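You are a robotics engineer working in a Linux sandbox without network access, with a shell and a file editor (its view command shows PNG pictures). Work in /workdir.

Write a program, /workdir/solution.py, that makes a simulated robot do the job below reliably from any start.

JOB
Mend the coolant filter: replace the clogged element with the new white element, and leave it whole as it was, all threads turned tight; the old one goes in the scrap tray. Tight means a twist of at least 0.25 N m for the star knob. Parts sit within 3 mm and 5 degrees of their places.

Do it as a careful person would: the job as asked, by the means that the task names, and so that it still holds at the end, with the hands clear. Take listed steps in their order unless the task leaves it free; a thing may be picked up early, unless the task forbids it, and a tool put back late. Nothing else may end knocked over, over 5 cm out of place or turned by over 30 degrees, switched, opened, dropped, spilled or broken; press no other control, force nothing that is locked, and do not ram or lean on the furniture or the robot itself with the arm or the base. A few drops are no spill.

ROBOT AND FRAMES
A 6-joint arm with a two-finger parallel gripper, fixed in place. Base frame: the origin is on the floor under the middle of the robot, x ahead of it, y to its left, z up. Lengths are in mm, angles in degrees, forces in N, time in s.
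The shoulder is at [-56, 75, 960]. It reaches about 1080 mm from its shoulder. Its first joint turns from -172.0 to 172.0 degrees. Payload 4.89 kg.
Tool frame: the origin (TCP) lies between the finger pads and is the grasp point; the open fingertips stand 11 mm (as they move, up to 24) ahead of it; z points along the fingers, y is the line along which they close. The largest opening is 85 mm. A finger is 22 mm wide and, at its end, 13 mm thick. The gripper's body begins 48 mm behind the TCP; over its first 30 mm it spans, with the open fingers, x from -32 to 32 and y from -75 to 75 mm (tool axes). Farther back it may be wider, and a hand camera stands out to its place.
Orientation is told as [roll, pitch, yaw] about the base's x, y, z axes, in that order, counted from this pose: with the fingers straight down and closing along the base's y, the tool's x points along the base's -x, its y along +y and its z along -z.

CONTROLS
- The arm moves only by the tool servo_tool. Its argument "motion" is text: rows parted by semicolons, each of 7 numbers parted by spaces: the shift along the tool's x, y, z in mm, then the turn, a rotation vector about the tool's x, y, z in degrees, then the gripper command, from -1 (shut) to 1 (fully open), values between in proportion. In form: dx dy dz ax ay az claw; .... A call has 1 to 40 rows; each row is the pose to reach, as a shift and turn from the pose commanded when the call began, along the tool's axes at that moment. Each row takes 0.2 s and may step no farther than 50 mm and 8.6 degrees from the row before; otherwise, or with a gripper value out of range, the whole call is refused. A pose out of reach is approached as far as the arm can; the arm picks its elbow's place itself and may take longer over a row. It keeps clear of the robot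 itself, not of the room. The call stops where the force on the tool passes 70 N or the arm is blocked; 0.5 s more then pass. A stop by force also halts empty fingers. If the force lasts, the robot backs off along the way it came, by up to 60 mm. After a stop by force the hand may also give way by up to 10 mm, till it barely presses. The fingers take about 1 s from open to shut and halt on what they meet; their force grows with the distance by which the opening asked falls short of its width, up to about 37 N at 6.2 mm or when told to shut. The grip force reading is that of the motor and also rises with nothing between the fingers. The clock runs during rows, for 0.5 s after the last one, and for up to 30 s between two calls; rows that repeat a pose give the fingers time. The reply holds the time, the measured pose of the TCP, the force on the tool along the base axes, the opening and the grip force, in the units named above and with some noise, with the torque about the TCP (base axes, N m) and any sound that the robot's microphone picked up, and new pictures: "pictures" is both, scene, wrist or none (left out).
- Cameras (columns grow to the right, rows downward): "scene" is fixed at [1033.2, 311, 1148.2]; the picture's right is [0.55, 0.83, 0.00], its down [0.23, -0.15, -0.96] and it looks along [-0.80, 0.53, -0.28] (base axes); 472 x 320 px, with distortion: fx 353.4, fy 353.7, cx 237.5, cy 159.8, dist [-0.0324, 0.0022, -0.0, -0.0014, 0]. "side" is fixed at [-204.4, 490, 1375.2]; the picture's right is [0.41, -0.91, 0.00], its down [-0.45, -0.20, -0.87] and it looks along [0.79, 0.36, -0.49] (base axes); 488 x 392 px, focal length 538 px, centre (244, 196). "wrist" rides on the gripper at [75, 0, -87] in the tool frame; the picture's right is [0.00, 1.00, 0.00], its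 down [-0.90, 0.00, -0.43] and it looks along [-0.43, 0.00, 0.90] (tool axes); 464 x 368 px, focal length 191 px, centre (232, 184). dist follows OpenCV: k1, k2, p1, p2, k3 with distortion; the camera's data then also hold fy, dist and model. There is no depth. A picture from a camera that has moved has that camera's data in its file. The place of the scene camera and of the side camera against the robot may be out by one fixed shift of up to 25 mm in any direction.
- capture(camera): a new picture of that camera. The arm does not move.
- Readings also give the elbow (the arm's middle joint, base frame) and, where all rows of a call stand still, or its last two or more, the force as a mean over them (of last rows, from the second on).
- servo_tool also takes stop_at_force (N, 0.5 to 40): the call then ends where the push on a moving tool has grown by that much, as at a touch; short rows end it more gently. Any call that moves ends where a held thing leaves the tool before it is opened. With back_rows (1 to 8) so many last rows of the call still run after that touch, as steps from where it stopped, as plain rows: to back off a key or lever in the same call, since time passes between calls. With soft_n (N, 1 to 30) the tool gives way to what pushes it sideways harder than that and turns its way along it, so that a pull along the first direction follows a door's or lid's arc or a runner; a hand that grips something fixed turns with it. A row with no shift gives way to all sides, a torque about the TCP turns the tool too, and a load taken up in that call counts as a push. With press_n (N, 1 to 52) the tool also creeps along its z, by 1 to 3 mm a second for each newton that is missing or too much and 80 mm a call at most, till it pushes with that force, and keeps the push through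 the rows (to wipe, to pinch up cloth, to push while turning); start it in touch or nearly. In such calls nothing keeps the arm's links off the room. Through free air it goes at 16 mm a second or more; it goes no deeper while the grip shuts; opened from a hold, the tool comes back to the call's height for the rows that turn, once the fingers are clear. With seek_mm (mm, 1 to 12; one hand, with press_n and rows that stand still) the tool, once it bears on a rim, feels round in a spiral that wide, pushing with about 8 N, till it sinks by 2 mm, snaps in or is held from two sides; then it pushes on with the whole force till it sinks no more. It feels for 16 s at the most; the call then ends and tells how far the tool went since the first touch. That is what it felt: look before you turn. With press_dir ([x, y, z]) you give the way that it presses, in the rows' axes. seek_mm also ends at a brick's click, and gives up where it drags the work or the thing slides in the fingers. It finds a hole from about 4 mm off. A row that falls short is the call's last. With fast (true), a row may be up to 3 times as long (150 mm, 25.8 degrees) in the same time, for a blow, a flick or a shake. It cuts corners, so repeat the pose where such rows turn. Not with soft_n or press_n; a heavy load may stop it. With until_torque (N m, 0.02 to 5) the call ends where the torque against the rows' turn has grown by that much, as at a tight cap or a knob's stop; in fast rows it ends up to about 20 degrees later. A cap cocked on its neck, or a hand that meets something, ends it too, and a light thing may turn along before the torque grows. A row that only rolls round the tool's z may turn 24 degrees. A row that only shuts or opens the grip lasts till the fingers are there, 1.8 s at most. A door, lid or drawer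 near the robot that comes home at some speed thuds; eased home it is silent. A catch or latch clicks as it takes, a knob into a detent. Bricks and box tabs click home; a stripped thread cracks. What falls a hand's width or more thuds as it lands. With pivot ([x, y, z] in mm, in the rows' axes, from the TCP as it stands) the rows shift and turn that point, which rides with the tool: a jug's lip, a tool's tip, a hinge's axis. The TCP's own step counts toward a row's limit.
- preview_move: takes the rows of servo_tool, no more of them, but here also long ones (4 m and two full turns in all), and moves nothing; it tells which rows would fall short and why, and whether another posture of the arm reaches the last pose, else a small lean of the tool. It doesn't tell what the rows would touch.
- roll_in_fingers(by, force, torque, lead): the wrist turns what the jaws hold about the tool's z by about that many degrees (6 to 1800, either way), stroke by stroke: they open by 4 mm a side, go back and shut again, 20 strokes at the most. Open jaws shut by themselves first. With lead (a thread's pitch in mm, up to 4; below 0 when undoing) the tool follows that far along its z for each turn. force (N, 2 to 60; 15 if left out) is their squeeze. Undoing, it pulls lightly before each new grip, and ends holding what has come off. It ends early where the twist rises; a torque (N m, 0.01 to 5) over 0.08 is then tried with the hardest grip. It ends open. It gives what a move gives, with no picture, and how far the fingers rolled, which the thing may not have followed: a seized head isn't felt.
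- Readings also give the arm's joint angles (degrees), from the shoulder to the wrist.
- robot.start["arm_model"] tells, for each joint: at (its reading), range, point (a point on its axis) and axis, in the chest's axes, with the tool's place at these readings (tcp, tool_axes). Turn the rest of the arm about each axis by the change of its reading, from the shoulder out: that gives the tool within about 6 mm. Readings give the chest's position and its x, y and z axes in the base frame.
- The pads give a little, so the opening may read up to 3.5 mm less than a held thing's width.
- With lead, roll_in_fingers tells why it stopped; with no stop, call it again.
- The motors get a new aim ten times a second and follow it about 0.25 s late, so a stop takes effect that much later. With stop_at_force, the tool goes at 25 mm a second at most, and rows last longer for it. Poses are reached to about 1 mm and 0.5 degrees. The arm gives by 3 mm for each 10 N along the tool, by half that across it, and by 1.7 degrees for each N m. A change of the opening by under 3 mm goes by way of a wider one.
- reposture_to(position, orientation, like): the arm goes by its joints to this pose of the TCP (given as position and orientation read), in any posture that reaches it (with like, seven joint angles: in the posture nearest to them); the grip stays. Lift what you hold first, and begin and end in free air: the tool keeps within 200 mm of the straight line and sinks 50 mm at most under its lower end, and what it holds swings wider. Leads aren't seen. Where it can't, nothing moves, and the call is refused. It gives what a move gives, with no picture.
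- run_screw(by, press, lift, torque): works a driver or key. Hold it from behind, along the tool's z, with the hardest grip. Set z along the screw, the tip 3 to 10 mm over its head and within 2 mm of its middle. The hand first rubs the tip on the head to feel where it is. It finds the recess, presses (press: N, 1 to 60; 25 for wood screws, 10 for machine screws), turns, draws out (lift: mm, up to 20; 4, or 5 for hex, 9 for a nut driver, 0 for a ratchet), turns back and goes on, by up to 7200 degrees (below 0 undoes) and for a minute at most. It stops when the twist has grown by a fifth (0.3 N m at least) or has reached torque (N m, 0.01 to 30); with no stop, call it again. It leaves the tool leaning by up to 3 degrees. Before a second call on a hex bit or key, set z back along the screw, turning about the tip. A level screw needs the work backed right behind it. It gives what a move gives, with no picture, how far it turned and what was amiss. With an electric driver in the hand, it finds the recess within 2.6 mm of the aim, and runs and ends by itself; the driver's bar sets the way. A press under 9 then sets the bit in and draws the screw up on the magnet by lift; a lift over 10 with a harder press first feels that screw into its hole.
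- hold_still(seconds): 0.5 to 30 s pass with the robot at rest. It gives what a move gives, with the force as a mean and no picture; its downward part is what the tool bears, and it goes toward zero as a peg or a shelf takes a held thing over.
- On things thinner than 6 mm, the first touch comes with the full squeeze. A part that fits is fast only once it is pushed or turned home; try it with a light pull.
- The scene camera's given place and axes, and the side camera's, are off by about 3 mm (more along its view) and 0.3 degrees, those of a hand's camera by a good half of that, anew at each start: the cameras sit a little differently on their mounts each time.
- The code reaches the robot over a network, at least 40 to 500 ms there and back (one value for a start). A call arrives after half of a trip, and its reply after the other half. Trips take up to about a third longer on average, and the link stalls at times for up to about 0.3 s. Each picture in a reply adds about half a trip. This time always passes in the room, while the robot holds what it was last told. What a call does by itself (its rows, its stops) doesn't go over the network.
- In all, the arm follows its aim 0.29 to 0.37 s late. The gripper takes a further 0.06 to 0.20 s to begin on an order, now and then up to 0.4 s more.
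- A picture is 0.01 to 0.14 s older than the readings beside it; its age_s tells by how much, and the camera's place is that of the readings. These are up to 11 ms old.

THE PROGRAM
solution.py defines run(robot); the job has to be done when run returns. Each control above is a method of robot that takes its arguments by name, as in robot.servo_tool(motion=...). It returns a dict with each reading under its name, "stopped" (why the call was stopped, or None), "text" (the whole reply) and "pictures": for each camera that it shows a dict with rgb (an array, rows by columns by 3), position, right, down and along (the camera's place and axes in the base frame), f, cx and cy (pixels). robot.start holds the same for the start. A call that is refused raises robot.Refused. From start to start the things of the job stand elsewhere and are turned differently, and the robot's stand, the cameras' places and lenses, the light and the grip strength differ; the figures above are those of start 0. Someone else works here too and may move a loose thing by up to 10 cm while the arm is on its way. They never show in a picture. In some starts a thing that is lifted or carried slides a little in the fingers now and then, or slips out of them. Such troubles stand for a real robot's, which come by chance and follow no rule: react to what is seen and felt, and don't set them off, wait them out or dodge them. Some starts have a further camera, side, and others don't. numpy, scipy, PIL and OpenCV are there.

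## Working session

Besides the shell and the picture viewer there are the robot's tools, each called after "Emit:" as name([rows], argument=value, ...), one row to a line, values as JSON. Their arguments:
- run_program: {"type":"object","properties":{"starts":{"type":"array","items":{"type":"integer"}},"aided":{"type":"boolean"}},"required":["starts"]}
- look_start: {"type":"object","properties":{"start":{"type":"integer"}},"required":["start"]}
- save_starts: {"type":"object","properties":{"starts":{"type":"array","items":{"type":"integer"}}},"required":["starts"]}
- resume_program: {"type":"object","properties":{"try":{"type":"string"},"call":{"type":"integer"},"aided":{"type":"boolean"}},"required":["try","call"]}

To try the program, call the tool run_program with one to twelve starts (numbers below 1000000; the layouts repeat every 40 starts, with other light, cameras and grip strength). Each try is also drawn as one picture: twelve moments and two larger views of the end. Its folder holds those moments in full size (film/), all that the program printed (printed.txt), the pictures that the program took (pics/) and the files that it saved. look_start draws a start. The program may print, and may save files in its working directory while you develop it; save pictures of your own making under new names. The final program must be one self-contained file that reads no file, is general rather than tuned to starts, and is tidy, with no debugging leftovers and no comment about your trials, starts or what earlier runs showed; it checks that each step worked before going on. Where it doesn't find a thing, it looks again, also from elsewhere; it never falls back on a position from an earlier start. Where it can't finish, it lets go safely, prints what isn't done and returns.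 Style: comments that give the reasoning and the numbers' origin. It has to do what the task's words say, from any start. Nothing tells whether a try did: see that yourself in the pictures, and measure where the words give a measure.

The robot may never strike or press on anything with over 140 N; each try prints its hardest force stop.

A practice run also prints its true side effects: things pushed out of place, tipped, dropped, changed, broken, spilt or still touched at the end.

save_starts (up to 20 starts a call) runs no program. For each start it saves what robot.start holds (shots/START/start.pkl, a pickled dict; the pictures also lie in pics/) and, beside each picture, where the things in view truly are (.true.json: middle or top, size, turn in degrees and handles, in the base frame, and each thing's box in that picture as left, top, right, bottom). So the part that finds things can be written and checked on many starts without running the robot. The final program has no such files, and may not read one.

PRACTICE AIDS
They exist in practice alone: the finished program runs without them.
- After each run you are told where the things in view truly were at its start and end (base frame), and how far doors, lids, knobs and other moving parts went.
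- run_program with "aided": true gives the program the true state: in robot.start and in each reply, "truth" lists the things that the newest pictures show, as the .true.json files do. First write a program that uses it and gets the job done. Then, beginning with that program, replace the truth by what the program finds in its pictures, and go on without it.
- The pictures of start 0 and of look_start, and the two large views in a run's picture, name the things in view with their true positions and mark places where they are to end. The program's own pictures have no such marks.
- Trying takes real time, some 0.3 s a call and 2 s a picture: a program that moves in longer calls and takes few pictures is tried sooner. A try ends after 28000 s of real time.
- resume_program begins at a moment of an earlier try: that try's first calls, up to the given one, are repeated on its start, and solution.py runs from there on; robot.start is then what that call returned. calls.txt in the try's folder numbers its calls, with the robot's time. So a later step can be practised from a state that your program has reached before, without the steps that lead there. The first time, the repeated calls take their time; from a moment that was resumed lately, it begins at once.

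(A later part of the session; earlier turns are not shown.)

```bash
cd /workdir; sed -n 420,830p solution.py
```

```text
        swing = wrap(yaw_of(tool) - yaw_of(self.tool))
        change = joints - self.joints
        swing += 360 * round((change[0] - change[6] - swing) / 360)
        tip = rotation_vector((turn(UP * swing) @ self.tool).T @ tool)
        way = self._way(tcp, swing, tip, step)
        if abs(swing) > 45 and touch is None:
            # Midway through a wide swing a leaning hand may need more reach than at either end.
            ways = (self._way(tcp, swing, tip, step, bow) for bow in (0, 80, 160))
            way = next((way for way in ways if all(self.reaches(*pose) for pose in way[2:-2:2])), way)
        options = {} if touch is None else {'stop_at_force': touch}
        for first in range(0, len(way) - 1, 20):    # 20 rows turn under 180 degrees, as rotation vectors must
            (origin, axes), *poses = way[first:first + 21]
            if self.rows([np.r_[(p - origin) @ axes, rotation_vector(axes.T @ r)] for p, r in poses],
                         **options)['stopped']:
                return True
            place, axes = poses[-1]
            if np.linalg.norm(np.r_[place - self.tcp, rotation_vector(axes.T @ self.tool)]) > 12:
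                raise Mishap('the arm fell short')
        return False

    def roll(self, angle, lead=0., **options):
        """Turn about the tool's z (clockwise from above), along a thread of that lead."""
        count = int(abs(angle) / 24.01) + 1
        angles = angle * np.arange(1, count + 1) / count
        return bool(self.rows([(0, 0, lead * a / 360, 0, 0, a) for a in angles], **options)['stopped'])

    def seek(self):
        """Feel for the hole, pressing straight down even where the hand leans."""
        self.rows(np.zeros((3, 6)), press_n=8, seek_mm=4, press_dir=[float(v) for v in -UP @ self.tool])

    def open(self, opening=FULL_OPENING):
        self.claw, self.load = 2 * opening / FULL_OPENING - 1, None
        if abs(self.opening - opening) > 2:
            self.rows(np.zeros((1, 6)))

    def shut(self, width):
        self.claw = -1.
        self.rows(np.zeros((1, 6)))
        if not -4 < self.opening - width < 6:   # the pads give; the knob is 4 mm wider over its tips
            raise Mishap(f'the fingers shut to {self.opening:.0f} mm, not {width:.0f} mm')
        self.load = width

    def look(self):
        """A wrist picture; the still row lets the arm settle, as pictures lag the readings."""
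        return View(self.rows(np.zeros((1, 6)), pictures='wrist')['pictures']['wrist'], self)


# ---------------------------------------------------------------- the bench and what is on it

class Scene:
    """What the wrist pictures have told so far."""
    REACH, CELL = 400, 5    # of the map of bare bench round the filter

    def __init__(self):
        self.parts = make_parts()
        self.bench = USUAL_BENCH
        self.axis = None        # where the rod's line meets the bench
        self.tint = None        # of the bench
        self.tray, self.tray_yaw = None, 0.
        self.cells = self.bare = self.ever_bare = None
        self.cramped = []       # spots at which a leaning hand had no room
        self.ruled_out = []     # spots at which the part now sought only seemed to be

    def settle(self, axis):
        self.axis, self.bench = axis, axis[2]
        self.cells = square(axis, self.REACH, self.CELL)
        self.bare, self.ever_bare = np.zeros((2, *self.cells.shape[:2]), bool)

    def _bare_in(self, view):
        """Which cells show the bench's own colour and no edge, as that of a thin tube (the
        lightness changing by 5 % a pixel, and well over the grain)."""
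        plain = (abs(view.tint - self.tint) < [0.1, 0.06, 0.5]).all(-1) & ~view.glare
        slope = np.sqrt(view.edges[0][..., 0] + view.edges[0][..., 2]) / np.exp(view.tint[..., 2])
        plain &= slope < max(0.05, 8 * np.quantile(slope, 0.1))
        return view.sample(plain * view.clear, self.cells) > 0.6

    def map_bench(self, *views):
        """Add fresh looks to the map; they overrule older ones."""
        seen = np.any([view.sample(view.clear, self.cells) > 0.99 for view in views], axis=0)
        self.bare[seen] = np.any([self._bare_in(view) for view in views], axis=0)[seen]
        self.ever_bare |= self.bare

    def _on_map(self, layer, points):
        index = np.rint((points - self.cells[0, 0])[..., :2] / self.CELL).astype(int).clip(0, len(layer) - 1)
        return layer[index[..., 1], index[..., 0]]

    def _depth(self, region):
        """How far each cell lies inside a region of the map."""
        return self.CELL * cv2.distanceTransform(np.pad(np.uint8(region), 1), cv2.DIST_L2, 5)[1:-1, 1:-1]

    def room(self, points, ignoring=None):
        """Distance from each point to the nearest cell that is not known to be bare. A part that
        is ignored also hid up to 12 mm of the bench behind it."""
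        bare = self.bare
        if ignoring is not None:
            top, radius = ignoring.column()
            bare = bare | (apart(self.cells, top) < radius + 12)
        return self._on_map(self._depth(bare), points)

    def in_tray(self, points):
        return (abs((points - self.tray) @ turn(UP * self.tray_yaw))[..., :2] < TRAY_SIZE / 2 - 8).all(-1)

    def columns(self, but):
        return [part.column() for part in self.parts if part is not but and part.top is not None]

    def footholds(self, part, near, reach):
        """Spots where a loose part can rest: off the block and the other parts, and in the tray or
        with some bare bench within 5 cm, which rules out the floor and the pictures on the leaflet."""
        feet = square(at_height(near, self.bench), reach, 3).reshape(-1, 3)
        in_tray = self.in_tray(feet)
        free = in_tray | (self._on_map(cv2.blur(np.float32(self.bare), (21, 21)), feet) > 0.2)
        for top, radius in self.columns(part) + [(self.axis, BLOCK_RADIUS - 10)]:
            free &= apart(feet, top) > radius
        for spot in self.ruled_out:
            free &= apart(feet, spot) > 15
        return (feet + in_tray[:, None] * UP * TRAY_FLOOR)[free]

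    def newly_covered(self, views, part, near, reach):
        """The footholds in the tray, and those that were free but show no bench in these views."""
        self.map_bench(*views)
        feet = self.footholds(part, near, reach)
        was_free = self._on_map(self.ever_bare, feet) | (apart(feet, near) < 30)
        return feet[was_free & ~self._on_map(self.bare, feet) | self.in_tray(feet)]

    def find_tray(self, view, near, reach=200, cell=4):
        """Fit the tray's rectangle: red inside counts for it, other colours inside and red just
        outside count against it, and what is hidden counts neither way."""
        points = square(at_height(near, self.bench + TRAY_RIM / 2), reach, cell)
        red, clear = view.sample(view.red * view.clear, points), view.sample(view.clear, points)
        best = least = 0.25     # so much of the tray must show

        def total(layer, mask):
            return cv2.filter2D(layer, -1, np.float32(mask), borderType=cv2.BORDER_CONSTANT)

        for yaw in range(0, 180, 6):
            beyond = (abs(square(0, 112, cell) @ turn(UP * yaw))[..., :2] - TRAY_SIZE / 2).max(-1)
            inside = beyond < 0
            score = (total(2 * red - clear, inside) - total(red, ~inside & (beyond < 20))) / inside.sum()
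            score -= apart(points, near) / 5000     # where part of it is hidden, the nearest fit wins
            if score.max() > best:
                best = score.max()
                self.tray, self.tray_yaw = at_height(points.reshape(-1, 3)[score.argmax()], self.bench), yaw
        return best > least

    def _coloured_like(self, view, part, tops, frame):
        """Whether the part's colour shows in each pose: on its top if upright, else at both ends
        and amid its side, which may be darker. A top with the bench's own colour is just the
        bench, ringed by a tube's bend; a shiny side may well mirror it, though."""
        fallen, like = frame[2, 2] < 0.9, True
        along = np.outer([0.15, 0.5, 0.85], frame[:, 2] * part.height)
        for spot in circle(4, 8) - along[:, None] if fallen else [circle(12, 8)]:
            tint = np.median(view.sample(view.tint, tops[:, None] + spot), axis=1) - self.tint
            like &= ((view.sample(view.clear, tops[:, None] + spot).min(1) > 0.9)
                     & (tint + fallen * UP > part.tints[0]).all(1) & (tint < part.tints[1]).all(1)
                     & (fallen | (abs(tint) > [0.05, 0.04, 0.08]).any(1)))
        return like

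    def _refine(self, views, part, foot, frame, ways):
        """Shift a pose along two ways and turn it until it fits best: (match, top, frame). Only an
        upset part may lean, as on a tube, and only where that gains 0.01 for each degree."""
        axes = np.eye(3)[[part.upset, part.upset, part.shape.lobes > 0 or abs(frame[2, 2]) < 0.9]]

        def pose(x):
            turned = turn(x[2:] @ axes) @ frame
            return foot + x[:2] @ ways + part.resting(turned), turned

        def fit(x, coarse):
            top, turned = pose(x)
            return joint_match(views, part.shape, top[None], turned, coarse)[0] - 0.01 * apart(x[2:] @ axes, 0)

        x, steps = np.zeros(2 + len(axes)), np.array([1, 1] + [2] * len(axes))
        x, _ = climb(lambda x: fit(x, True), x, 1.5 * steps)
        x, score = climb(lambda x: fit(x, False), x, 0.5 * steps)
        return (score, *pose(x))

    def _fits(self, views, part, feet, tilt=0, ways=np.array([EAST, NORTH])):
        """Up to four different poses at these feet that fit well: (match, top, frame)."""
        frames, fits = part.frames(tilt), []
        scores = np.zeros((len(frames), len(feet)))
        for row, frame in enumerate(frames):
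            tops = feet + part.resting(frame)
            like = [self._coloured_like(views[0], part, batch, frame) for batch in batches(tops)]
            for batch in batches(np.flatnonzero(np.concatenate([[], *like]))):
                scores[row, batch] = joint_match(views, part.shape, tops[batch], frame, True)
        while len(fits) < 4 and scores.max(initial=0) > max([0.1] + [fit[0] / 2 for fit in fits]):
            row, column = np.unravel_index(scores.argmax(), scores.shape)
            fits.append(self._refine(views, part, feet[column], frames[row], ways))
            scores[np.ix_(frames[:, :, 2] @ frames[row, :, 2] > 0.7,
                          np.linalg.norm(feet - feet[column], axis=1) < 12)] = 0
        return fits

    def find_level(self, view, part, near, reach):
        """The upright part's top and frame, looked for at the height of near; or None."""
        fits = self._fits([view], part, square(near - UP * part.height, reach, 3).reshape(-1, 3))
        score, *pose = max(fits, key=lambda fit: fit[0], default=[0])
        return pose if score > part.least_match else None

    def find(self, view, part, near, reach):
        """Look for the part on the rod, and upright on the bench within reach of near, and note its
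        pose. On the rod or right where it last was, a slightly poorer match will do."""
        last = np.full(3, np.inf) if part.top is None else part.top
        options = [(score + 0.05 * (apart(top, last) < 6), top, frame, False)
                   for score, top, frame in self._fits([view], part, self.footholds(part, near, reach))]
        if apart(last, self.axis) < 30:
            feet = self.axis + np.arange(part.seat - part.height - 4, ROD_TOP + 3, 2)[:, None] * UP
            ways = np.array([UP, unit(np.cross(view.eye - self.axis, UP))])
            options += [(score + 0.05, top, frame, True)
                        for score, top, frame in self._fits([view], part, feet, ways=ways)
                        if apart(top, self.axis) < 3 and top[2] > self.bench + part.seat - 10]
            if part.upset and not part.shape.lobes:
                # A hollow part that falls back may hang askew on the rod's tip. The canister has
                # 6 mm of play round the element, which lets it lean by 11 degrees.
                feet = square(self.axis + UP * (ROD_TOP + 2 - part.height), 3, 3).reshape(-1, 3)
                options += [(*fit, True) for tilt in (5, 10) for fit in self._fits([view], part, feet, tilt)]
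        return part.adopt(options, part.least_match)

    def find_anyhow(self, views, part, feet, unlikely=()):
        """Look for the part in every way that it can rest, and note its pose. Among so many poses
        some fit clutter, so several views must agree; one of them may be blocked, though. Turned
        end for end it fits nearly as well, and then the way it was last known to point decides.
        At the unlikely tilts it must fit better."""
        options = [(score + 0.02 * frame[:, 2] @ part.frame[:, 2] - 0.05 * (tilt in unlikely), top, frame, False)
                   for tilt in (0, *part.rests, *unlikely)
                   for score, top, frame in self._fits(views, part, feet, tilt)]
        return part.adopt(options, part.least_match - 0.1)

    def clearance(self, part, tcp, tool):
        """The least gap between the open hand and everything but this part. The hand is taken as
        balls round its fingertips, knuckles, body, the two boxes at its wrist, and the wrist."""
        half = part.opening / 2
        balls = np.array([(0, side * (half + out), z, radius) for side in (-1, 1) for out, z, radius in
                          ((6, 12, 12), (10, -10, 13), (15, -35, 18), (8, -62, 26))]
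                         + [(0, 0, -85, 36), (50, 0, -100, 24), (82, 0, -97, 28), (-48, 0, -115, 30),
                            (0, 0, -160, 45), (0, 0, -240, 60)])
        middles, radii = tcp + balls[:, :3] @ tool.T, balls[:, 3]
        gaps = [(apart(middles, top) - radius - 2, middles[:, 2] - top[2])
                for top, radius in self.columns(part) + [(self.axis + UP * ROD_TOP, 4)]
                if apart(tcp, self.axis) > 30 or apart(top, self.axis) > 10]
        gaps.append((self.room(middles, ignoring=part), middles[:, 2] - self.bench - LOW_THINGS))
        beside, above = np.moveaxis(gaps, 1, 0)
        outside = np.hypot(beside.clip(0), above.clip(0)) + np.maximum(beside, above).clip(None, 0)
        return (outside - radii).min()

    def parking_place(self, part, radius, spare, near):
        """Bare bench with room for the hand, not far from near, and with spare reach (given for
        each cell) in case someone moves the part by 10 cm. A part that topples there should not
        get to the bench's edge, taken as the hull round the bare cells."""
        others = [self.axis] + [top for top, _ in self.columns(part)]
        spacing = np.min([apart(self.cells, other) for other in others], axis=0)
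        room = self.room(self.cells)
        possible = (room >= radius + 10) & (spacing >= 75) & (spare >= 15)
        if not possible.any():
            raise Mishap('no bare bench was seen')
        hull = cv2.convexHull(np.int32(np.argwhere(room > 20)[:, ::-1]))
        inland = 20 + self._depth(cv2.fillConvexPoly(np.zeros(room.shape, np.uint8), hull, 1))
        shunned, (knob, canister) = list(self.cramped), self.parts[:2]
        if part is knob and canister.on_rod:    # the tall canister, next to come off, has first choice
            shunned.append(self.parking_place(canister, canister.width / 2, spare, near))
        merit = (room.clip(0, radius + 45) + 0.5 * spacing.clip(0, 130) + 0.6 * inland.clip(0, part.height + radius)
                 - 0.1 * apart(self.cells, near) - 0.3 * (100 - spare).clip(0)
                 - 0.5 * sum((130 - apart(self.cells, spot)).clip(0) for spot in shunned))
        return self.cells[possible][merit[possible].argmax()]


# ---------------------------------------------------------------- the job

class Job:
    def __init__(self, robot):
        self.robot = robot
        self.arm = Arm(robot)
        self.scene = Scene()
        self.knob, self.canister, self.clogged, self.white = self.scene.parts
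        self.held = None        # the part in the fingers, with its top and its axes in the tool frame
        self.held_top = self.held_frame = None
        self.twist = 0.         # that the knob has been tightened with
        self.bumps = []         # grip poses on the way to which the hand touched something

    # ---- getting about

    def rise(self, z):
        """Straight up to height z, or as high as the arm reaches there."""
        arm = self.arm
        for height in np.arange(z, arm.tcp[2] + 4, -15):
            if arm.reaches(at_height(arm.tcp, height), arm.tool):
                arm.move(at_height(arm.tcp, height), step=20)
                return

    def travel(self, tcp, tool):
        """Take the empty hand to a pose by a way that passes over everything on the bench."""
        arm, level = self.arm, self.scene.bench + TRAVEL
        self.rise(level)
        if tcp[2] < level:
            arm.move(at_height(tcp, level), tool)
        arm.move(tcp, tool)

    def look_at(self, point, distance, swing=0., lean=0., off=15.):
        """Look at a point from that far and that many degrees off the tool's z; at 15, it shows
        well clear of the fingers."""
        yaw = self.arm.bearing(point) + swing
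        for extra in (0, -8, 8, -16, 16, -24, 24, -32, 32):
            tool = hand(yaw, lean + extra)
            tcp = point - tool @ (CAMERA + distance * turn(NORTH * -off) @ UP)
            if tcp[2] > self.scene.bench + TRAVEL - 10 and self.arm.reaches(tcp, tool):
                if distance > 250:
                    self.rise(self.scene.bench + TRAVEL)
                self.arm.move(tcp, tool)
                return self.arm.look()
        raise Mishap('no pose gives that view')

    def posture(self, part, tcp_for, yaws, leans, least_room=-np.inf):
        """The TCP, given by tcp_for(tool), and the tool axes for gripping or setting down a part: in
        reach, also at carrying height, and else with much room, little lean and near the first yaw."""
        arm, options = self.arm, []
        for yaw in yaws:
            for lean in leans:
                tool = hand(yaw, lean)
                tcp = tcp_for(tool)
                room = self.scene.clearance(part, tcp, tool)
                room -= 20 * sum(apart(tcp, place) < 15 and abs(tool[:, 1] @ axes[:, 1]) > 0.9
                                 for place, axes in self.bumps)
                cost = 0.04 * abs(wrap(yaw - yaws[0])) + 0.4 * abs(lean) - min(room, 20) - 3 * min(room, 5)
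                if room > least_room:
                    options.append((cost, tcp, tool))
        for _, tcp, tool in sorted(options, key=lambda option: option[0]):
            if arm.reaches(tcp, tool) and arm.reaches(at_height(tcp, self.carrying_height(part)), tool):
                return tcp, tool
        raise Mishap('the hand cannot get there')

    def carrying_height(self, part):
        return self.scene.bench + CARRY + part.height - part.depth

    # ---- finding things

    def leads(self):
        """Places worth a look: big red patches, as the scrap tray stands beside the filter; after
        those, a ring round the robot."""
        arm = self.arm
        pictures = self.robot.start['pictures'].values()
        patches = [patch for picture in pictures for patch in View(picture).red_patches(USUAL_BENCH + 15)]
        for area, place in sorted(patches, key=lambda patch: -patch[0])[:4]:
            if area > 2500 and apart(place, arm.foot) < 1200:   # a seventh of the tray
                yield place
        first = arm.bearing(arm.tcp)
        for swing in (0, 35, 70, 35, 0, -35, -70, -105):
            yield at_height(arm.foot, USUAL_BENCH) + turn(UP * (first + swing)) @ EAST * 800

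    def find_filter(self):
        for lead in self.leads():
            # The hand stays 20 cm short of the lead, off the machines that may stand beyond it.
            for short, lean in ((30, -12), (150, 0)):
                try:
                    aim = lead - short * unit((lead - self.arm.foot) * FLAT)
                    found = self.spot_knob(self.look_at(aim, 440, lean=lean), lead)
                    if found:
                        return self.measure_filter(*found)
                except Mishap as mishap:
                    print(f'Looking for the filter: {mishap}.')
        raise Stuck('the filter was not found')

    def spot_knob(self, view, near):
        """The knob's top and frame, if it shows beside the tray. The leaflet has pictures of the
        knob too, so the canister's outline must show under it (about 0.23; by chance 0.05)."""
        scene, knob = self.scene, self.knob
        if not scene.find_tray(view, near, reach=400):
            return None
        scene.tint = view.usual_tint(square(scene.tray, 110, 4))
        found = scene.find_level(view, knob, scene.tray + UP * knob.seat, 320)
        if not found or view.match(self.canister.shape, found[0][None] - UP * knob.height, np.eye(3))[0] < 0.12:
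            return None
        scene.tint = view.usual_tint(square(found[0] - UP * knob.seat, 200, 5))
        return found

    def measure_filter(self, top, frame):
        """Sight the knob from all round. The lines of sight must meet, which gives both the rod's
        axis and how far the camera sits off its given place. Leaning the hand tells the height,
        and sighting through different parts of the picture the camera's place along its view."""
        arm, scene, knob = self.arm, self.scene, self.knob
        equations, values = [0.1 * np.eye(3, 6, 3)], [np.zeros(3)]    # sights 0.2 mm, mount 2 mm
        for stance in ((200, 0, 0, 15), (150, 120, 0, 32), (152, 60, 18, 5), (150, 0, -22, 15),
                       (150, -60, 0, 32), (160, -90, 18, 32), (150, -120, -22, 5)):
            view = self.look_at(top, *stance)
            found = scene.find_level(view, knob, top, 24)
            if found:
                top, frame = found
                sight = unit(top - view.eye)
                across = np.eye(3) - np.outer(sight, sight)
                equations.append(np.hstack([across, -across @ view.tool]))
                values.append(across @ view.eye)
        matrix, values = np.vstack(equations), np.concatenate(values)
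        solution = np.linalg.lstsq(matrix, values, rcond=None)[0]
        if len(equations) < 5 or abs(matrix @ solution - values).max() > 1.5:
            raise Mishap('the sightings of the knob do not agree')
        knob.top, knob.frame, arm.mount = solution[:3], frame, solution[3:]
        scene.settle(knob.top - UP * knob.seat)
        for part in (self.canister, self.clogged):
            part.top = scene.axis + UP * part.seat

    def survey(self, point, swing, sought):
        """Look over the bench round a point, and note which of the other parts have been moved."""
        scene = self.scene
        view = self.look_at(at_height(point, scene.bench), 440, swing)
        scene.map_bench(view)
        scene.find_tray(view, scene.tray)
        for part in scene.parts:
            if part is not sought and part.top is not None and not part.on_rod:
                if not scene.find(view, part, part.foot, 9):
                    scene.find(view, part, part.foot, 130)
        return view

    def examine(self, part):
        """Tell from three sides how a part lies that may have fallen; False if it is not there."""
```

```bash
cd /workdir; sed -n 830,1222p solution.py
```

```text
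        """Tell from three sides how a part lies that may have fallen; False if it is not there."""
        scene, views = self.scene, []
        for swing in (0, 120, -120, -50, 50):
            with suppress(Mishap):      # a view from the far side may be out of reach
                if len(views) < 3:
                    views.append(self.look_at(part.foot, 310, swing, lean=-10))
        if len(views) > 1:
            scene.map_bench(*views)
            propped = () if part is self.knob else (60, 75, 105, 120)   # one end on the block or the tray
            if scene.find_anyhow(views, part, scene.footholds(part, part.foot, 24), propped):
                return True
        scene.ruled_out.append(part.foot)
        return False

    def locate(self, part, wary=False):
        """Find a part: near where it last was, then from other sides, then all over the bench.
        When wary, or after the knob was dropped, one look from afar is not trusted, as a part may
        look the same upside down."""
        scene, views = self.scene, []
        last = scene.axis if part.top is None else part.foot
        ring = circle(180, 4) @ turn(UP * (self.arm.bearing(scene.axis) + 45))
        for point, swing in [(last, 0), (last, 90), (last, -90)] + [(scene.axis + way, 0) for way in ring]:
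            try:
                views = [self.survey(point, swing, part), *views[:2]]
            except Mishap as mishap:
                print(f'Looking for the {part.name}: {mishap}.')
                continue
            found = scene.find(views[0], part, point, 130) or scene.find(views[0], part, point, 280)
            sure = found and (part.on_rod or not (wary or part is self.knob and part.upset))
            if not found and len(views) == 3:
                found = scene.find_anyhow(views, part, scene.newly_covered(views, part, point, 280))
            if sure or found and self.examine(part):
                scene.ruled_out.clear()
                return
            part.upset = True
        raise Stuck(f'the {part.name} was not found')

    def seated(self, part):
        """Whether the part is home on the rod, by a close and slanting look at its top. That tells
        the height to about 2 mm; a part caught on the rod's tip stands 10 mm high or more."""
        arm, scene = self.arm, self.scene
        if not part.on_rod:
            return False
        hover = at_height(scene.axis, max(part.top[2] + HOVER, scene.bench + ROD_TOP + 20))
        if np.linalg.norm(arm.tcp - hover) > 15:
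            self.travel(hover, hand(arm.bearing(scene.axis)))
        return (scene.find(arm.look(), part, scene.axis, 0) and part.on_rod
                and part.top[2] < scene.bench + part.seat + 5)

    # ---- gripping and carrying

    def take(self, part, tcp, tool):
        arm = self.arm
        if arm.move(tcp, tool, touch=6):
            self.bumps.append((tcp, tool))
            raise Mishap('the open hand touched something')
        arm.shut(part.width)
        # Shutting centres the part between the pads and sets it parallel to them.
        frame, between_pads = arm.tool.T @ part.frame, np.array([1, 0, 1])
        self.held, self.held_top = part, (part.top - arm.tcp) @ arm.tool * between_pads
        self.held_frame = turn(np.degrees(np.cross(frame[:, 2], unit(frame[:, 2] * between_pads)))) @ frame

    def grip(self, part, goals):
        """Grip an upright part by its top, leaning the hand if it or a goal is far away."""
        arm, scene = self.arm, self.scene
        bearing, spin = arm.bearing(part.top), part.spin

        def serves(lean):
            return all(arm.reaches(at_height(goal, self.carrying_height(part)), hand(arm.bearing(goal), lean))
                       for goal in goals)

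        def tcp_for(tool):
            return part.top - UP * part.depth

        yaws, leans = any_yaw(bearing), list(filter(serves, LEANS)) or LEANS[-1:]
        if part is self.knob and part.on_rod:   # across two flats, with room to turn it loose
            yaws, leans = [bearing - STROKE / 2 + wrap(spin - bearing + STROKE / 2, 60)], [0]
        elif part is self.knob:
            yaws = bearing + wrap(spin - bearing, 60) + np.arange(0, 360, 60)
            with suppress(Mishap):      # only a knob held square can be screwed on, so lean only at need
                self.posture(part, tcp_for, yaws, [0], least_room=4)
                leans = [0]
        _, tool = self.posture(part, tcp_for, yaws, leans)
        arm.open(part.opening)
        self.travel(part.top + UP * HOVER, tool)
        view, foot = arm.look(), part.foot
        if not scene.find(view, part, foot, 12) or apart(part.foot, foot) > 10:
            scene.find(view, part, foot, 130)
            raise Mishap('it is no longer where it was')
        if part.on_rod and apart(part.top, scene.axis) > 3:     # askew: closing along its lean rights it
            arm.open()
            tool = turn(UP * wrap(heading(part.top - scene.axis) - heading(tool[:, 1]), 180)) @ tool
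        if part.on_rod:
            part.top, part.frame = at_height(scene.axis, part.top[2]), turn(UP * part.spin)
        self.take(part, tcp_for(tool), turn(UP * wrap(part.spin - spin, 60)) @ tool)
        part.upset = False

    def grip_fallen(self, part):
        """Grip a fallen part by its middle. The hand leans in from the side of the part's top, so
        that leaning as far the other way turns it by a right angle. Where there is no room for
        that, it comes from above, to lay the part somewhere better."""
        # Where a finger has met something beside the middle, it tries nearer to either end. Of a
        # part that stands on its head it takes only 30 mm, as more would reach the knuckles.
        bumps, length = sum(apart(place, part.foot) < 50 for place, _ in self.bumps), part.shape.length
        along = max(length * (0.5, 0.25, 0.75)[bumps % 3], -part.frame[2, 2] * length - 30)
        middle = part.top - part.frame[:, 2] * along

        def tcp_for(tool):      # the fingertips stand 22 mm ahead; their lower corner stays 4 mm up
            tcp = middle - 11 * tool[:, 2]
            corner = tcp[2] + 22 * tool[2, 2] - 11 * abs(tool[2, 0])
            return tcp + UP * max(part.foot[2] + 4 - corner, 0)

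        # Upside down, any side will do that puts the pads on two of the knob's tips.
        yaws = [heading(part.frame[:, 2])] if part.tilt < 135 else part.spin + np.arange(30, 390, 60)
        try:
            tcp, tool = self.posture(part, tcp_for, yaws, [min(part.tilt / 2, MOST_LEAN)], least_room=0)
        except Mishap:
            self.scene.cramped.append(part.foot)
            tcp, tool = self.posture(part, tcp_for, [*yaws, yaws[0] + 180], LEANS)
        self.arm.open(part.opening)
        self.travel(tcp + UP * 50, tool)
        self.take(part, tcp, tool)

    def follow(self):
        """Note where the held part now is."""
        self.held.top = self.arm.tcp + self.arm.tool @ self.held_top
        self.held.frame = self.arm.tool @ self.held_frame

    def check_hold(self):
        """Measure how far the part has slid in the fingers, which it does under its own weight."""
        part, view = self.held, self.arm.look()
        self.follow()
        slides = np.arange(-20, 40, 0.5)
        scores = view.match(part.shape, part.top - slides[:, None] * UP, part.frame)
        slide = slides[scores.argmax()]
        if part.upright and abs(slide) > 2.5 and scores.max() > 0.3:    # less is within the fit's error
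            part.top = part.top - slide * UP
            self.held_top = (part.top - view.tcp) @ view.tool
        view.hide(part.shape, part.top, part.frame)
        return view

    def held_lean(self):
        """The lean of the hand at which the held part is upright."""
        x, _, z = self.held_frame[:, 2]
        return np.degrees(np.arctan2(x, -z))

    def place_top(self, top, tool=None, **options):
        """Move the held part's top to a point."""
        tool = self.arm.tool if tool is None else tool
        try:
            return self.arm.move(top - tool @ self.held_top, tool, **options)
        finally:
            self.follow()

    def lift(self):
        """Raise the held part to carrying height, and further if it has slid on the way."""
        level = self.scene.bench + CARRY + self.held.height
        for _ in range(2):
            self.rise(level - (self.arm.tool @ self.held_top)[2])
            self.check_hold()
            if self.held.top[2] > level - 8:
                return

    def carry(self, foot, yaws, lean):
        """Bring the held part over the spot where it is to rest, and look down."""
        part = self.held

        def top_for(tool):
            return foot + part.resting(tool @ self.held_frame)

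        _, tool = self.posture(part, lambda tool: top_for(tool) - tool @ self.held_top, yaws, [lean])
        self.place_top(at_height(top_for(tool), self.scene.bench + CARRY + part.height), tool)
        return self.check_hold()

    def release(self):
        part, self.held = self.held, None
        self.arm.open(part.opening)
        self.rise(max(part.top[2] + HOVER, self.arm.tcp[2] + 20))

    def set_down(self, foot):
        """Lower the held part onto a point until it is felt to stand, and let go."""
        part = self.held
        top = foot + part.resting(part.frame)
        if not self.place_top(top - UP * 8, touch=4):
            raise Mishap('nothing was felt under it')
        self.check_hold()
        if part.top[2] > top[2] + 9:
            raise Mishap('something is in its way')
        part.on_rod = False
        self.release()

    # ---- what is done with a held part

    def park(self):
        """Set the held part on bare bench: upright, or as near to that as the hand can lean."""
        arm, scene, part, square_on = self.arm, self.scene, self.held, self.held_lean()
        tilt = next((tilt for tilt in (0, *part.rests) if abs(square_on) - tilt < MOST_LEAN + 5), part.rests[-1])
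        radius = max(part.width, part.height if tilt % 180 else 0) / 2
        foot, spare = scene.axis, arm.span(self.carrying_height(self.canister)) - apart(scene.cells, arm.foot)
        for _ in range(2):      # twice if something has been put there meanwhile
            foot = scene.parking_place(part, radius, spare, foot)
            # A part that is laid down lies across the arm, so the hand can lean in from either end.
            yaws = arm.bearing(foot) + (np.array([90, -90, 70, -70, 110, -110]) if tilt else any_yaw(0))
            scene.map_bench(self.carry(foot, yaws, square_on - np.sign(square_on) * tilt))
            if scene.room(foot) > radius + 5:
                break
        self.place_top(foot + part.resting(part.frame) + UP * 60, step=25)
        self.set_down(foot)

    def scrap(self):
        scene, part = self.scene, self.held
        for _ in range(3):
            aim = scene.tray
            scene.find_tray(self.carry(aim, any_yaw(self.arm.bearing(aim)), self.held_lean()), aim)
            if apart(scene.tray, aim) < 25:     # the element has 35 mm to spare on each side
                self.place_top(aim + UP * (part.height + TRAY_RIM + 30), step=25)
                if scene.find_tray(self.check_hold(), aim) and apart(scene.tray, aim) < 25:
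                    return self.set_down(aim + UP * TRAY_FLOOR)
                self.lift()
        raise Mishap('the tray was not under it')

    def thread_on_rod(self, stop):
        """Lower the held part over the rod until its top is at the height stop, feeling for the
        hole where it bears on the rod's tip or on the seat's rim."""
        scene, part = self.scene, self.held
        self.place_top(scene.axis + UP * (ROD_TOP + part.height + 8), step=15, touch=6)
        line = scene.axis
        for _ in range(4):
            self.place_top(at_height(line, scene.bench + stop - 5), touch=6)
            self.check_hold()
            part.on_rod = True
            if part.top[2] < scene.bench + stop + 2:
                return
            self.arm.seek()
            self.follow()
            line = part.top
            if part.top[2] < scene.bench + stop + 5:    # pressed home; a part on the tip is 10 higher
                return
        raise Mishap('it does not go down over the rod')

    def fit(self):
        """Put the held part on the rod, the canister facing as it did."""
        arm, axis, part = self.arm, self.scene.axis, self.held
        yaw = yaw_of(arm.tool) - part.spin if part is self.canister else arm.bearing(axis)
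        self.carry(axis + UP * (part.seat - part.height), any_yaw(yaw), self.held_lean())
        self.thread_on_rod(part.seat)
        self.release()

    # ---- the knob's thread

    def regrip_knob(self, sense, z):
        """Swing the open hand back for another stroke (sense +1 tightens, -1 loosens)."""
        arm, axis = self.arm, self.scene.axis
        arm.open(self.knob.opening)
        swing = wrap(yaw_of(arm.tool) - arm.bearing(axis))
        arm.roll(60 * round((swing - sense * STROKE / 2) / 60))
        if np.linalg.norm(arm.tcp - at_height(axis, z)) > 1.8:     # more than the arm's own play
            arm.move(at_height(axis, z), hand(yaw_of(arm.tool)))
        arm.shut(self.knob.width)

    def knob_is_loose(self):
        """Pull lightly. The arm gives 1.5 mm under the 5 N, so only a far longer rise counts."""
        start = self.arm.tcp[2]
        pull = [(0, 0, -rise, 0, 0, 0) for rise in np.arange(1.5, 9.1, 1.5)]
        return not self.arm.rows(pull, stop_at_force=5)['stopped'] and self.arm.tcp[2] > start + 6

    def unscrew(self):
        arm, self.twist = self.arm, 0.
        z = self.knob.top[2] - self.knob.depth
        for _ in range(16):     # 13 mm of thread, more than the rod stands out of the canister
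            arm.roll(-STROKE, PITCH)
            if self.knob_is_loose():
                # Turning about the rod has also centred the knob along the pads.
                self.held_top = (at_height(self.scene.axis, arm.tcp[2] + self.knob.depth) - arm.tcp) @ arm.tool
                return
            z += PITCH * STROKE / 360
            self.regrip_knob(-1, z)
        self.release()
        raise Stuck('the knob does not come off')

    def screw_on(self):
        arm, scene, knob = self.arm, self.scene, self.knob
        if abs(self.held_lean()) > 3:
            raise Mishap('it is not square in the fingers')
        self.carry(scene.axis + UP * ROD_TOP, [arm.bearing(scene.axis) + STROKE / 2], 0)
        self.thread_on_rod(knob.seat + 7)   # where its thread begins to bear
        z, stops = knob.top[2] - knob.depth, 0
        arm.roll(STROKE, PITCH, until_torque=0.3, press_n=4)    # the push helps the thread to catch
        if self.knob_is_loose():
            raise Mishap('its thread did not catch')
        self.held = None
        for _ in range(16):
            z = max(z - PITCH * STROKE / 360, scene.bench + knob.seat - knob.depth)
            self.regrip_knob(1, z)
            # The stop comes late by about 0.15 N m, so the knob ends near 0.45 N m.
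            stops += arm.roll(STROKE, PITCH, until_torque=0.3)
            self.twist = arm.twist if stops else 0.
            if self.twist > TIGHT or stops > 2:
                break
        self.held, knob.top = knob, at_height(scene.axis, z + knob.depth)
        self.release()

    # ---- the steps

    def recover(self):
        """After a mishap: park what is still held, unless it is the knob on its thread; then open
        the hand and draw it away."""
        arm, part = self.arm, self.held
        try:
            if part and arm.load and (part is not self.knob or self.knob_is_loose()):
                self.lift()
                self.park()
        except Mishap as mishap:
            print(f'Setting the {part.name} aside: {mishap}.')
            with suppress(Mishap):      # at least let go only when it rests on something
                if arm.load:
                    self.place_top(at_height(part.top, self.scene.bench), touch=4)
        self.held = None
        if arm.claw < 0:
            arm.open(max(arm.opening + 12, self.knob.opening) if arm.opening < 70 else FULL_OPENING)
        self.rise(self.scene.bench + TRAVEL)

    def bring(self, part, put, arrived, goals):
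        """Handle a part until a look shows that it has arrived."""
        for attempt in range(ATTEMPTS):
            try:
                self.locate(part, wary=attempt > 1)
                if arrived(part):
                    return
                if not part.upright:
                    self.grip_fallen(part)
                    self.lift()
                    self.park()
                    continue
                self.grip(part, goals())
                if part is self.knob and part.on_rod:
                    self.unscrew()
                self.lift()
                put()
                if self.scene.find(self.arm.look(), part, part.foot, 12) and arrived(part):
                    return
            except Mishap as mishap:
                print(f'The {part.name}: {mishap}; looking again.')
                part.upset = True
                self.recover()
        raise Stuck(f'{ATTEMPTS} attempts with the {part.name} failed')

    def steps(self):
        scene = self.scene

        def aside(part):
            return not part.on_rod

        def scrapped(part):
            return not part.on_rod and scene.in_tray(part.foot)

        def fastened(part):
            return self.twist > TIGHT and self.seated(part)

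        def filter_only():
            return [scene.axis]

        def tray_and_beyond():      # the tray is loose, so it may get farther away
            return [scene.tray + 50 * unit((scene.tray - self.arm.foot) * FLAT)]

        def scrap_clogged():
            self.bring(self.clogged, self.scrap, scrapped, tray_and_beyond)

        return [('find the filter', self.find_filter),
                ('find the white element', lambda: self.locate(self.white)),
                ('take off the knob', lambda: self.bring(self.knob, self.park, aside, list)),
                ('take off the canister', lambda: self.bring(self.canister, self.park, aside, list)),
                ('scrap the clogged element', scrap_clogged),
                ('fit the white element', lambda: self.bring(self.white, self.fit, self.seated, filter_only)),
                ('fit the canister', lambda: self.bring(self.canister, self.fit, self.seated, filter_only)),
                ('tighten the knob', lambda: self.bring(self.knob, self.screw_on, fastened, filter_only)),
                ('check that the clogged element is still in the tray', scrap_clogged)]


def run(robot):
    job = Job(robot)
    steps = job.steps()
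    try:
        while steps:
            steps[0][1]()
            steps.pop(0)
        print(f'The filter is mended; the knob was tightened with {job.twist:.2f} N m.')
    except (Stuck, Mishap, robot.Refused) as reason:
        print(f'Stopped, as {reason}. Not done: {", ".join(name for name, _ in steps)}.')
    try:
        job.recover()
    except (Mishap, robot.Refused) as reason:
        print(f'The hand could not be drawn away: {reason}.')
```

```bash
cd /workdir; diff sol_v6.py sol.py; echo ------; cat dev_tail.py; echo ------; cat exp_collet.py; echo -----; cat lg3.py; ls runs | tail -30
```

```text
125c125
<         profile = np.array(profile, float)
---
>         self.profile = profile = np.array(profile, float)
151c151,152
<         sides = np.dstack([self.radius * np.cos(angles), self.radius * np.sin(angles), z])
---
>         radius = np.interp(-z, -self.profile[:, 1], self.profile[:, 0])
>         sides = np.dstack([radius * np.cos(angles), radius * np.sin(angles), z])
260a262,263
>     head: float = 1.    # the share of its length, from the top, that has its colour and its width
>     home: np.ndarray = None     # where a thing belongs that is no part of the filter
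286a290,293
>     @property
>     def astray(self):
>         return 0. if self.home is None else apart(self.foot, self.home)
> 
325c332
<     return (Part('star knob', star, 26, 38, 160, -1, (53, 90, 180), black, least_match=0.4),
---
>     return [Part('star knob', star, 26, 38, 160, -1, (53, 90, 180), black, least_match=0.4),
328c335,343
<             Part('white element', element, 72, 40, 118, 11, (90,), white, on_rod=False))
---
>             Part('white element', element, 72, 40, 118, 11, (90,), white, on_rod=False)]
> 
> 
> def make_collets():
>     """Cones with a bright ring on top. They stand on the narrow end, so they tip over easily."""
>     cone = Shape([(10.5, 0), (12, -2), (12, -12), (7.3, -40)], holes=[(3, 0)])
>     rings = {'red': ([0.55, -0.8, -1.1], [1.8, -0.18, 0.3]), 'yellow': ([0.6, 0.15, -0.7], [1.8, 0.7, 0.5])}
>     return [Part(f'{colour} collet', cone, 40, 24, 0, -5, (83,), tints, least_match=0.25, head=0.3, on_rod=False)
>             for colour, tints in rings.items()]
344a360
>         self.dropped = False        # whether anything has ever slipped out of them
400c416
<             self.load = None
---
>             self.load, self.dropped = None, True
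569,570c585,586
<         along = np.outer([0.15, 0.5, 0.85], frame[:, 2] * part.height)
<         for spot in circle(4, 8) - along[:, None] if fallen else [circle(12, 8)]:
---
>         along = np.outer([0.15, 0.5, 0.85], frame[:, 2] * part.height * part.head)
>         for spot in circle(4, 8) - along[:, None] if fallen else [circle(min(12, 0.3 * part.width), 8)]:
695a712
>         self.first_survey = None
820a838
>         self.first_survey = self.first_survey or view
846,847c864,865
<         When wary, or after the knob was dropped, one look from afar is not trusted, as a part may
<         look the same upside down."""
---
>         One look from afar is not trusted when wary, for a dropped knob, which looks the same upside
>         down, or for a collet off its spot, whose ring looks much the same lying."""
858c876
<             sure = found and (part.on_rod or not (wary or part is self.knob and part.upset))
---
>             sure = found and (part.on_rod or not (wary or part is self.knob and part.upset or part.astray > 6))
934c952
<         along = max(length * (0.5, 0.25, 0.75)[bumps % 3], -part.frame[2, 2] * length - 30)
---
>         along = max(length * part.head * (0.5, 0.25, 0.75)[bumps % 3], -part.frame[2, 2] * length - 30)
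1024c1042,1043
<         """Set the held part on bare bench: upright, or as near to that as the hand can lean."""
---
>         """Set the held part on bare bench or at its home: upright, or as near to that as the hand
>         can lean."""
1030c1049
<             foot = scene.parking_place(part, radius, spare, foot)
---
>             foot = scene.parking_place(part, radius, spare, foot) if tilt or part.home is None else part.home
1176a1196,1204
>     def stand_up_collets(self):
>         """A falling part may have knocked over a collet; the first survey shows where each stood."""
>         scene = self.scene
>         for collet in make_collets() if self.arm.dropped else []:
>             if scene.find(self.first_survey, collet, scene.axis, 280):
>                 collet.home = collet.foot
>                 scene.parts.append(collet)
>                 self.bring(collet, self.park, lambda part: part.upright and part.astray < 30, list)
> 
1206c1234,1235
<                 ('check that the clogged element is still in the tray', scrap_clogged)]
---
>                 ('check that the clogged element is still in the tray', scrap_clogged),
>                 ('check that the collets still stand', self.stand_up_collets)]
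------


# ======== development wrapper
import pickle, time, traceback
def _log(*a):
    with open('log.txt','a') as f: f.write(' '.join(map(str,a))+'\n')
_print=print
def print(*a): _log('PRINT',*a); _print(*a)
np.set_printoptions(suppress=True,precision=1,linewidth=200)
class _Proxy:
    def __init__(s,r): s.r=r; s.start=r.start; s.Refused=r.Refused; s.n=0; s.k=0; s.job=None; pickle.dump(r.start,open('start.pkl','wb'))
    def __getattr__(s,name):
        def call(**kw):
            st=[f.name for f in traceback.extract_stack()[:-1] if f.name not in ('run','<lambda>','<module>','rows','w','bring','_run')]
            st=st[-3:]
            r=getattr(s.r,name)(**kw); s.n+=1
            extra=[l for l in r['text'].split('\n') if not l.startswith(('chest','elbow','joint','time','position','orient','contact_f','moment','grip_w','finger_f','mean f','taken'))]
            _log(s.n,'/'.join(st),r.get('time'),r.get('position'),r.get('orientation'),'F',r.get('mean force',r.get('contact_force')),'Mz',r.get('moment',[0,0,0])[2],'w',r.get('grip_width'),str([e[:60] for e in extra]) if extra else '')
            if r.get('pictures'):
                d={k:v for k,v in r.items()}; d['state']={k:v for k,v in r.items() if k not in ('pictures','truth')}; j=s.job
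                d['job']=dict(mount=j.arm.mount,axis=j.scene.axis,tint=j.scene.tint,tray=j.scene.tray,held=j.held and j.held.name,held_top=j.held_top,held_frame=j.held_frame)
                pickle.dump(d,open(f'{s.n:03d}_{st[-2] if len(st)>1 else ""}.pkl','wb'))
                if 'truth' in r: _log('   TRUTH',[(t['name'][:8],t.get('centre'),t.get('tilt')) for t in r['truth'] if t['name'] in ('star knob','filter canister','white element','clogged element','scrap tray','red-ringed collet','yellow-ringed collet')])
            return r
        return call
def _wrap(cls,name,post):
    f=getattr(cls,name)
    def w(self,*a,**k):
        t=time.process_time(); r=f(self,*a,**k); _log('   >',name,post(self,r,*a,**k),'cpu %.1f'%(time.process_time()-t)); return r
    setattr(cls,name,w)
_wrap(Scene,'find',lambda s,r,v,p,n,re:(p.name,r,re,p.top,'tilt',round(p.tilt),round(heading(p.frame[:,2])) if p.tilt>1 else '','spin',round(p.spin),p.on_rod,round(float(v.match(p.shape,p.top[None],p.frame)[0]),2) if r else None))
_wrap(Scene,'find_anyhow',lambda s,r,vs,p,ft,*m:(p.name,r,len(ft),p.top,'foot',p.foot,'tilt',round(p.tilt),round(heading(p.frame[:,2])) if p.tilt>1 else '','spin',round(p.spin),[round(float(v.match(p.shape,p.top[None],p.frame)[0]),2) for v in vs] if r else None))
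_wrap(Scene,'find_tray',lambda s,r,*a,**k:(r,s.tray,s.tray_yaw))
_wrap(Scene,'parking_place',lambda s,r,*a,**k:(r,s.room(r)))
_wrap(Job,'measure_filter',lambda s,r,*a:(s.scene.axis,s.arm.mount,s.scene.tint*100))
_wrap(Job,'check_hold',lambda s,r:(s.held.name,s.held_top,round(s.held_lean(),1),s.held.top))
_wrap(Job,'knob_is_loose',lambda s,r:r)
_wrap(Job,'posture',lambda s,r,p,*a,**k:(p.name,round(wrap(yaw_of(r[1])-s.arm.bearing(r[0]))),round(np.degrees(np.arctan2(r[1][2,0],-r[1][2,2]))),'room',round(s.scene.clearance(p,*r),1)))
_init=Job.__init__
def _i(self,robot): _init(self,robot); robot.job=self
Job.__init__=_i
_run=run
def run(robot):
    try: _run(_Proxy(robot))
    except Exception: _log(traceback.format_exc()); raise
------


# ======== experiment: tip the collets and photograph them
def knock(job,col,rng):
    arm,scene=job.arm,job.scene
    arm.claw=-1; arm.rows(np.zeros((1,6)))
    for _ in range(80):
        way=turn(UP*rng.uniform(0,360))@EAST
        tool=next((t for t in (hand(arm.bearing(col.top),l) for l in (0,-10,-20,-30,-40)) if all(arm.reaches(at_height(col.top+way*s,scene.bench+z),t) for s in (-45,20) for z in (50,TRAVEL+10))),None)
        if tool is not None and apart(col.top-way*45,job.white.top)>85 and apart(col.top+way*20,job.white.top)>75: break
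    else: return
    start=col.top-way*45-UP*6-tool[:,2]*23
    job.travel(start,tool); d=(way*rng.uniform(45,60))@arm.tool
    arm.rows([np.r_[d,0,0,0]]*2,fast=True); job.rise(scene.bench+TRAVEL); arm.open()
def run(robot):
    job=Job(_Proxy(robot)); arm,scene=job.arm,job.scene
    rng=np.random.default_rng(int(robot.start['pictures']['wrist']['rgb'].astype(int).sum())%100000+SEED)
    job.find_filter(); job.locate(job.white)
    for col in make_collets():
        assert scene.find(job.first_survey,col,scene.axis,280)
        if col.name[0]=='r' or rng.random()<YELLOW:
            try: knock(job,col,rng)
            except Mishap as e: print(e); job.recover()
    robot.hold_still(seconds=3); r=robot.capture(camera='wrist')
    print('KNOCKED',[(t['name'][:3],t['centre'],t['tilt']) for t in r.get('truth',[]) if 'collet' in t['name']])
    arm.dropped=True
    try: job.stand_up_collets(); print('done')
    except (Stuck,Mishap) as e: print('Stopped',e)
    job.recover()
YELLOW=0.5; SEED=0
-----
import sys,re
# brief: only decisions
L=open(f'runs/{sys.argv[1]}/log.txt').read().split('\n'); want=sys.argv[2]; n=0; lastT=None; out=[]
for l in L:
    m=re.match(r'(\d+) ',l)
    l=l.replace('np.float64','').replace('array','').replace('np.',''); l=re.sub(r' cpu \S+','',l); l=re.sub(r'Mz \S+ ','',l).replace('_run_code/','').replace('stand_up_collets/','')
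    if m:
        n=int(m.group(1))
        if 'stopped' in l or 'take/shut' in l: out.append(l[:190])
    elif 'TRUTH' in l:
        t=' '.join(x for x in re.findall(r"\('[^)]*\)",l) if want in x)
        if t and t!=lastT: out.append(f'  {n} T {t}'); lastT=t
    elif 'PRINT' in l and 'no pose' not in l: out.append(l[:120])
    elif ('find_anyhow' in l or 'posture' in l or 'parking' in l or ('> find ' in l and 'True' in l.split(',')[1])) and (want in l or 'parking' in l): out.append(f'  {n}'+l[3:175])
print('\n'.join(out[:int(sys.argv[3])]))
032_start28338
032_start29379
032_start30420
032_start31463
033_start14
033_start9
034_start12
034_start14
034_start2
034_start22
034_start28
034_start3
034_start5
034_start8
035_start14
035_start17
035_start2
035_start28
035_start3
035_start5
036_start12
036_start14
036_start18
036_start2
036_start22
036_start28
036_start3
036_start4
036_start5
036_start8
```

View /workdir/start0/pics/000_side.png

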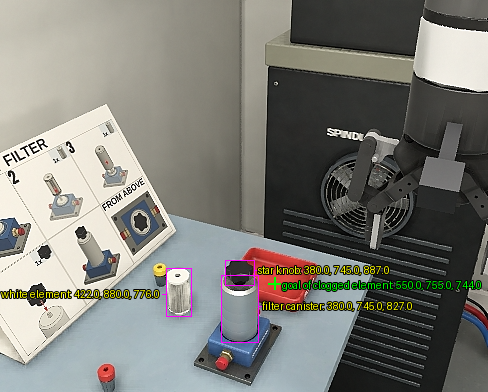

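```bash
cd /workdir; for s in 2 12; do echo == $s; python3 lg3.py 036_start$s red 34; done
```

```text
== 2
  4 T ('red-ring', [275.0, 785.0, 760.0], 0)
  18> find ('red collet', True_, 280, ([275. , 783.4, 779.5]), 'tilt', 0, '', 'spin', 0, False, 0.42)
PRINT KNOCKED [('yel', [531.0, 716.0, 751.0], 83), ('red', [287.0, 772.0, 751.0], 83)]
  30> find ('red collet', True_, 280, ([275. , 783.4, 779.5]), 'tilt', 0, '', 'spin', 0, False, 0.42)
  32 T ('red-ring', [287.0, 772.0, 751.0], 83)
  34> find ('red collet', True_, 130, ([300. , 762.1, 779.6]), 'tilt', 1, '', 'spin', 0, False, 0.28)
  41> find_anyhow ('red collet', True_, 289, ([300.4, 757.1, 753.4]), 'foot', ([286.7, 771.4, 739.5]), 'tilt', 83, -46, 'spin', 37, [0.31, 0.27, 0.27])
  41> posture ('red collet', -119, 0, 'room', (70.1))
46 grip_fallen/take/shut 105.2 [296.8, 762.0, 765.6] [0.2, -0.4, -45.9] F [-0.17, -0.18, 0.04] w 23.4 
  48 T ('red-ring', [286.0, 771.0, 948.0], 83)
  48> parking_place (([359.9, 544.7, 739.5]), float32(50.0))
  48> posture ('red collet', 69, 0, 'room', (4.0))
  51 T ('red-ring', [362.0, 543.0, 951.0], 82)
53 set_down/place_top/move 122.2 [352.4, 556.3, 766.0] [0.2, -0.8, 131.0] F [0.6, 0.4, -1.8] w 23.4 ['stopped in row 2: the force on the tool changed by as much a']
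  54 T ('red-ring', [362.0, 545.0, 751.0], 83)
  64> find ('red collet', True_, 130, ([348.8, 555.9, 779.5]), 'tilt', 0, '', 'spin', -146, False, 0.27)
  71> find_anyhow ('red collet', True_, 289, ([348.5, 559.5, 753.6]), 'foot', ([363.2, 546.3, 739.5]), 'tilt', 83, 138, 'spin', -133, [0.27, 0.27, 0.26])
  71> posture ('red collet', 76, -8, 'room', (7.0))
76 grip_fallen/take/shut 177.0 [354.5, 554.4, 767.6] [0.1, -8.1, 138.0] F [-0.27, 0.03, 0.23] w 23.8 
  78 T ('red-ring', [361.0, 549.0, 950.0], 83)
  78> parking_place (([494.9, 544.7, 739.5]), float32(49.968994))
  78> posture ('red collet', 109, -8, 'room', (5.0))
  80 T ('red-ring', [495.0, 544.0, 951.0], 83)
82 set_down/place_top/move 189.4 [483.0, 548.7, 767.3] [0.2, -8.0, 161.5] F [-0.1, 0.3, -0.9] w 23.8 ['stopped in row 2: the force on the tool changed by as much a']
  83 T ('red-ring', [493.0, 545.0, 751.0], 83)
  88> find ('red collet', True_, 130, ([478.8, 543.1, 779.5]), 'tilt', 0, '', 'spin', -110, False, 0.26)
  95> find_anyhow ('red collet', True_, 289, ([474.4, 550.9, 753.8]), 'foot', ([492.9, 543.9, 739.5]), 'tilt', 83, 159, 'spin', -111, [0.2, 0.3, 0.26])
  95> posture ('red collet', 107, -8, 'room', (2.0))
100 grip_fallen/take/shut 233.1 [480.8, 548.4, 767.8] [-0.4, -8.0, 159.4] F [-0.05, 0.17, -0.03] w 23.5 
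  102 T ('red-ring', [493.0, 544.0, 949.0], 83)
  102> parking_place (([419.9, 774.7, 739.5]), float32(64.92249))
  102> posture ('red collet', 69, -8, 'room', (26.8))
  104 T ('red-ring', [419.0, 775.0, 949.0], 83)
106 set_down/place_top/move 246.1 [410.7, 785.1, 767.8] [0.4, -7.8, 134.8] F [0.1, -0.1, 0.1] w 23.5 ['stopped in row 2: the force on the tool changed by as much a']
== 12
  4 T ('red-ring', [275.0, 785.0, 760.0], 0)
  18> find ('red collet', True_, 280, ([275.7, 784.9, 779.5]), 'tilt', 0, '', 'spin', 0, False, 0.41)
PRINT KNOCKED [('red', [285.0, 774.0, 751.0], 83), ('yel', [515.0, 845.0, 760.0], 0)]
  24> find ('red collet', True_, 280, ([275.7, 784.9, 779.5]), 'tilt', 0, '', 'spin', 0, False, 0.41)
  26 T ('red-ring', [285.0, 774.0, 751.0], 83)
  26> find ('red collet', True_, 130, ([291. , 760.9, 779.5]), 'tilt', 0, '', 'spin', 0, False, 0.25)
  33> find_anyhow ('red collet', True_, 289, ([298.9, 759.7, 753.4]), 'foot', ([285.4, 774.2, 739.5]), 'tilt', 83, -47, 'spin', 36, [0.27, 0.26, 0.34])
  33> posture ('red collet', -120, 0, 'room', (73.0))
38 grip_fallen/take/shut 83.5 [294.9, 762.9, 764.8] [0.1, -0.4, -47.3] F [-0.05, -0.14, -0.03] w 23.0 
  40 T ('red-ring', [284.0, 775.0, 953.0], 83)
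  40> parking_place (([390.1, 544.9, 739.5]), float32(50.0))
  40> posture ('red collet', 69, 0, 'room', (8.0))
  43 T ('red-ring', [392.0, 545.0, 949.0], 83)
45 set_down/place_top/move 100.0 [380.2, 555.1, 764.6] [0.0, -0.5, 128.8] F [0.2, -0.3, -0.6] w 23.0 ['stopped in row 2: the force on the tool changed by as much a']
  46 T ('red-ring', [389.0, 543.0, 751.0], 83)
  56> find ('red collet', True_, 130, ([377.7, 554.1, 779.5]), 'tilt', 0, '', 'spin', -148, False, 0.29)
  63> find_anyhow ('red collet', True_, 289, ([375.6, 558.3, 753.5]), 'foot', ([390.2, 544.8, 739.5]), 'tilt', 83, 137, 'spin', -134, [0.26, 0.26, 0.24])
  63> posture ('red collet', 77, 0, 'room', (7.0))
68 grip_fallen/take/shut 152.6 [380.8, 555.5, 766.7] [0.3, 0.0, 137.7] F [-0.27, -0.03, 0.35] w 23.2 
  70 T ('red-ring', [391.0, 544.0, 949.0], 83)
  70> parking_place (([225.1, 684.9, 739.5]), float32(64.92249))
  70> posture ('red collet', 89, 0, 'room', (21.0))
  72 T ('red-ring', [224.0, 684.0, 951.0], 83)
74 set_down/place_top/move 164.9 [213.2, 687.4, 766.6] [-0.2, -0.2, 166.3] F [0.5, 0.2, -0.1] w 23.2 ['stopped in row 2: the force on the tool changed by as much a']
  75 T ('red-ring', [227.0, 684.0, 751.0], 83)
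  85> find ('red collet', True_, 130, ([210.5, 687.6, 779.5]), 'tilt', 0, '', 'spin', -105, False, 0.35)
  92> find_anyhow ('red collet', True_, 289, ([207.1, 688.6, 753.7]), 'foot', ([226.2, 683.3, 739.5]), 'tilt', 83, 164, 'spin', -106, [0.26, 0.29, 0.28])
  92> posture ('red collet', 87, 0, 'room', (25.1))
97 grip_fallen/take/shut 217.6 [213.2, 688.4, 765.2] [-0.1, 0.0, 164.2] F [-0.09, -0.04, 0.11] w 23.4 
  99 T ('red-ring', [228.0, 684.0, 950.0], 83)
  99> parking_place (([415.1, 774.9, 739.5]), float32(77.95349))
  99> posture ('red collet', 89, 0, 'room', (34.4))
  101 T ('red-ring', [415.0, 775.0, 950.0], 83)
103 set_down/place_top/move 229.6 [402.8, 779.4, 765.3] [0.0, -0.1, 155.7] F [0.0, 0.7, 0.7] w 23.4 ['stopped in row 2: the force on the tool changed by as much a']
```

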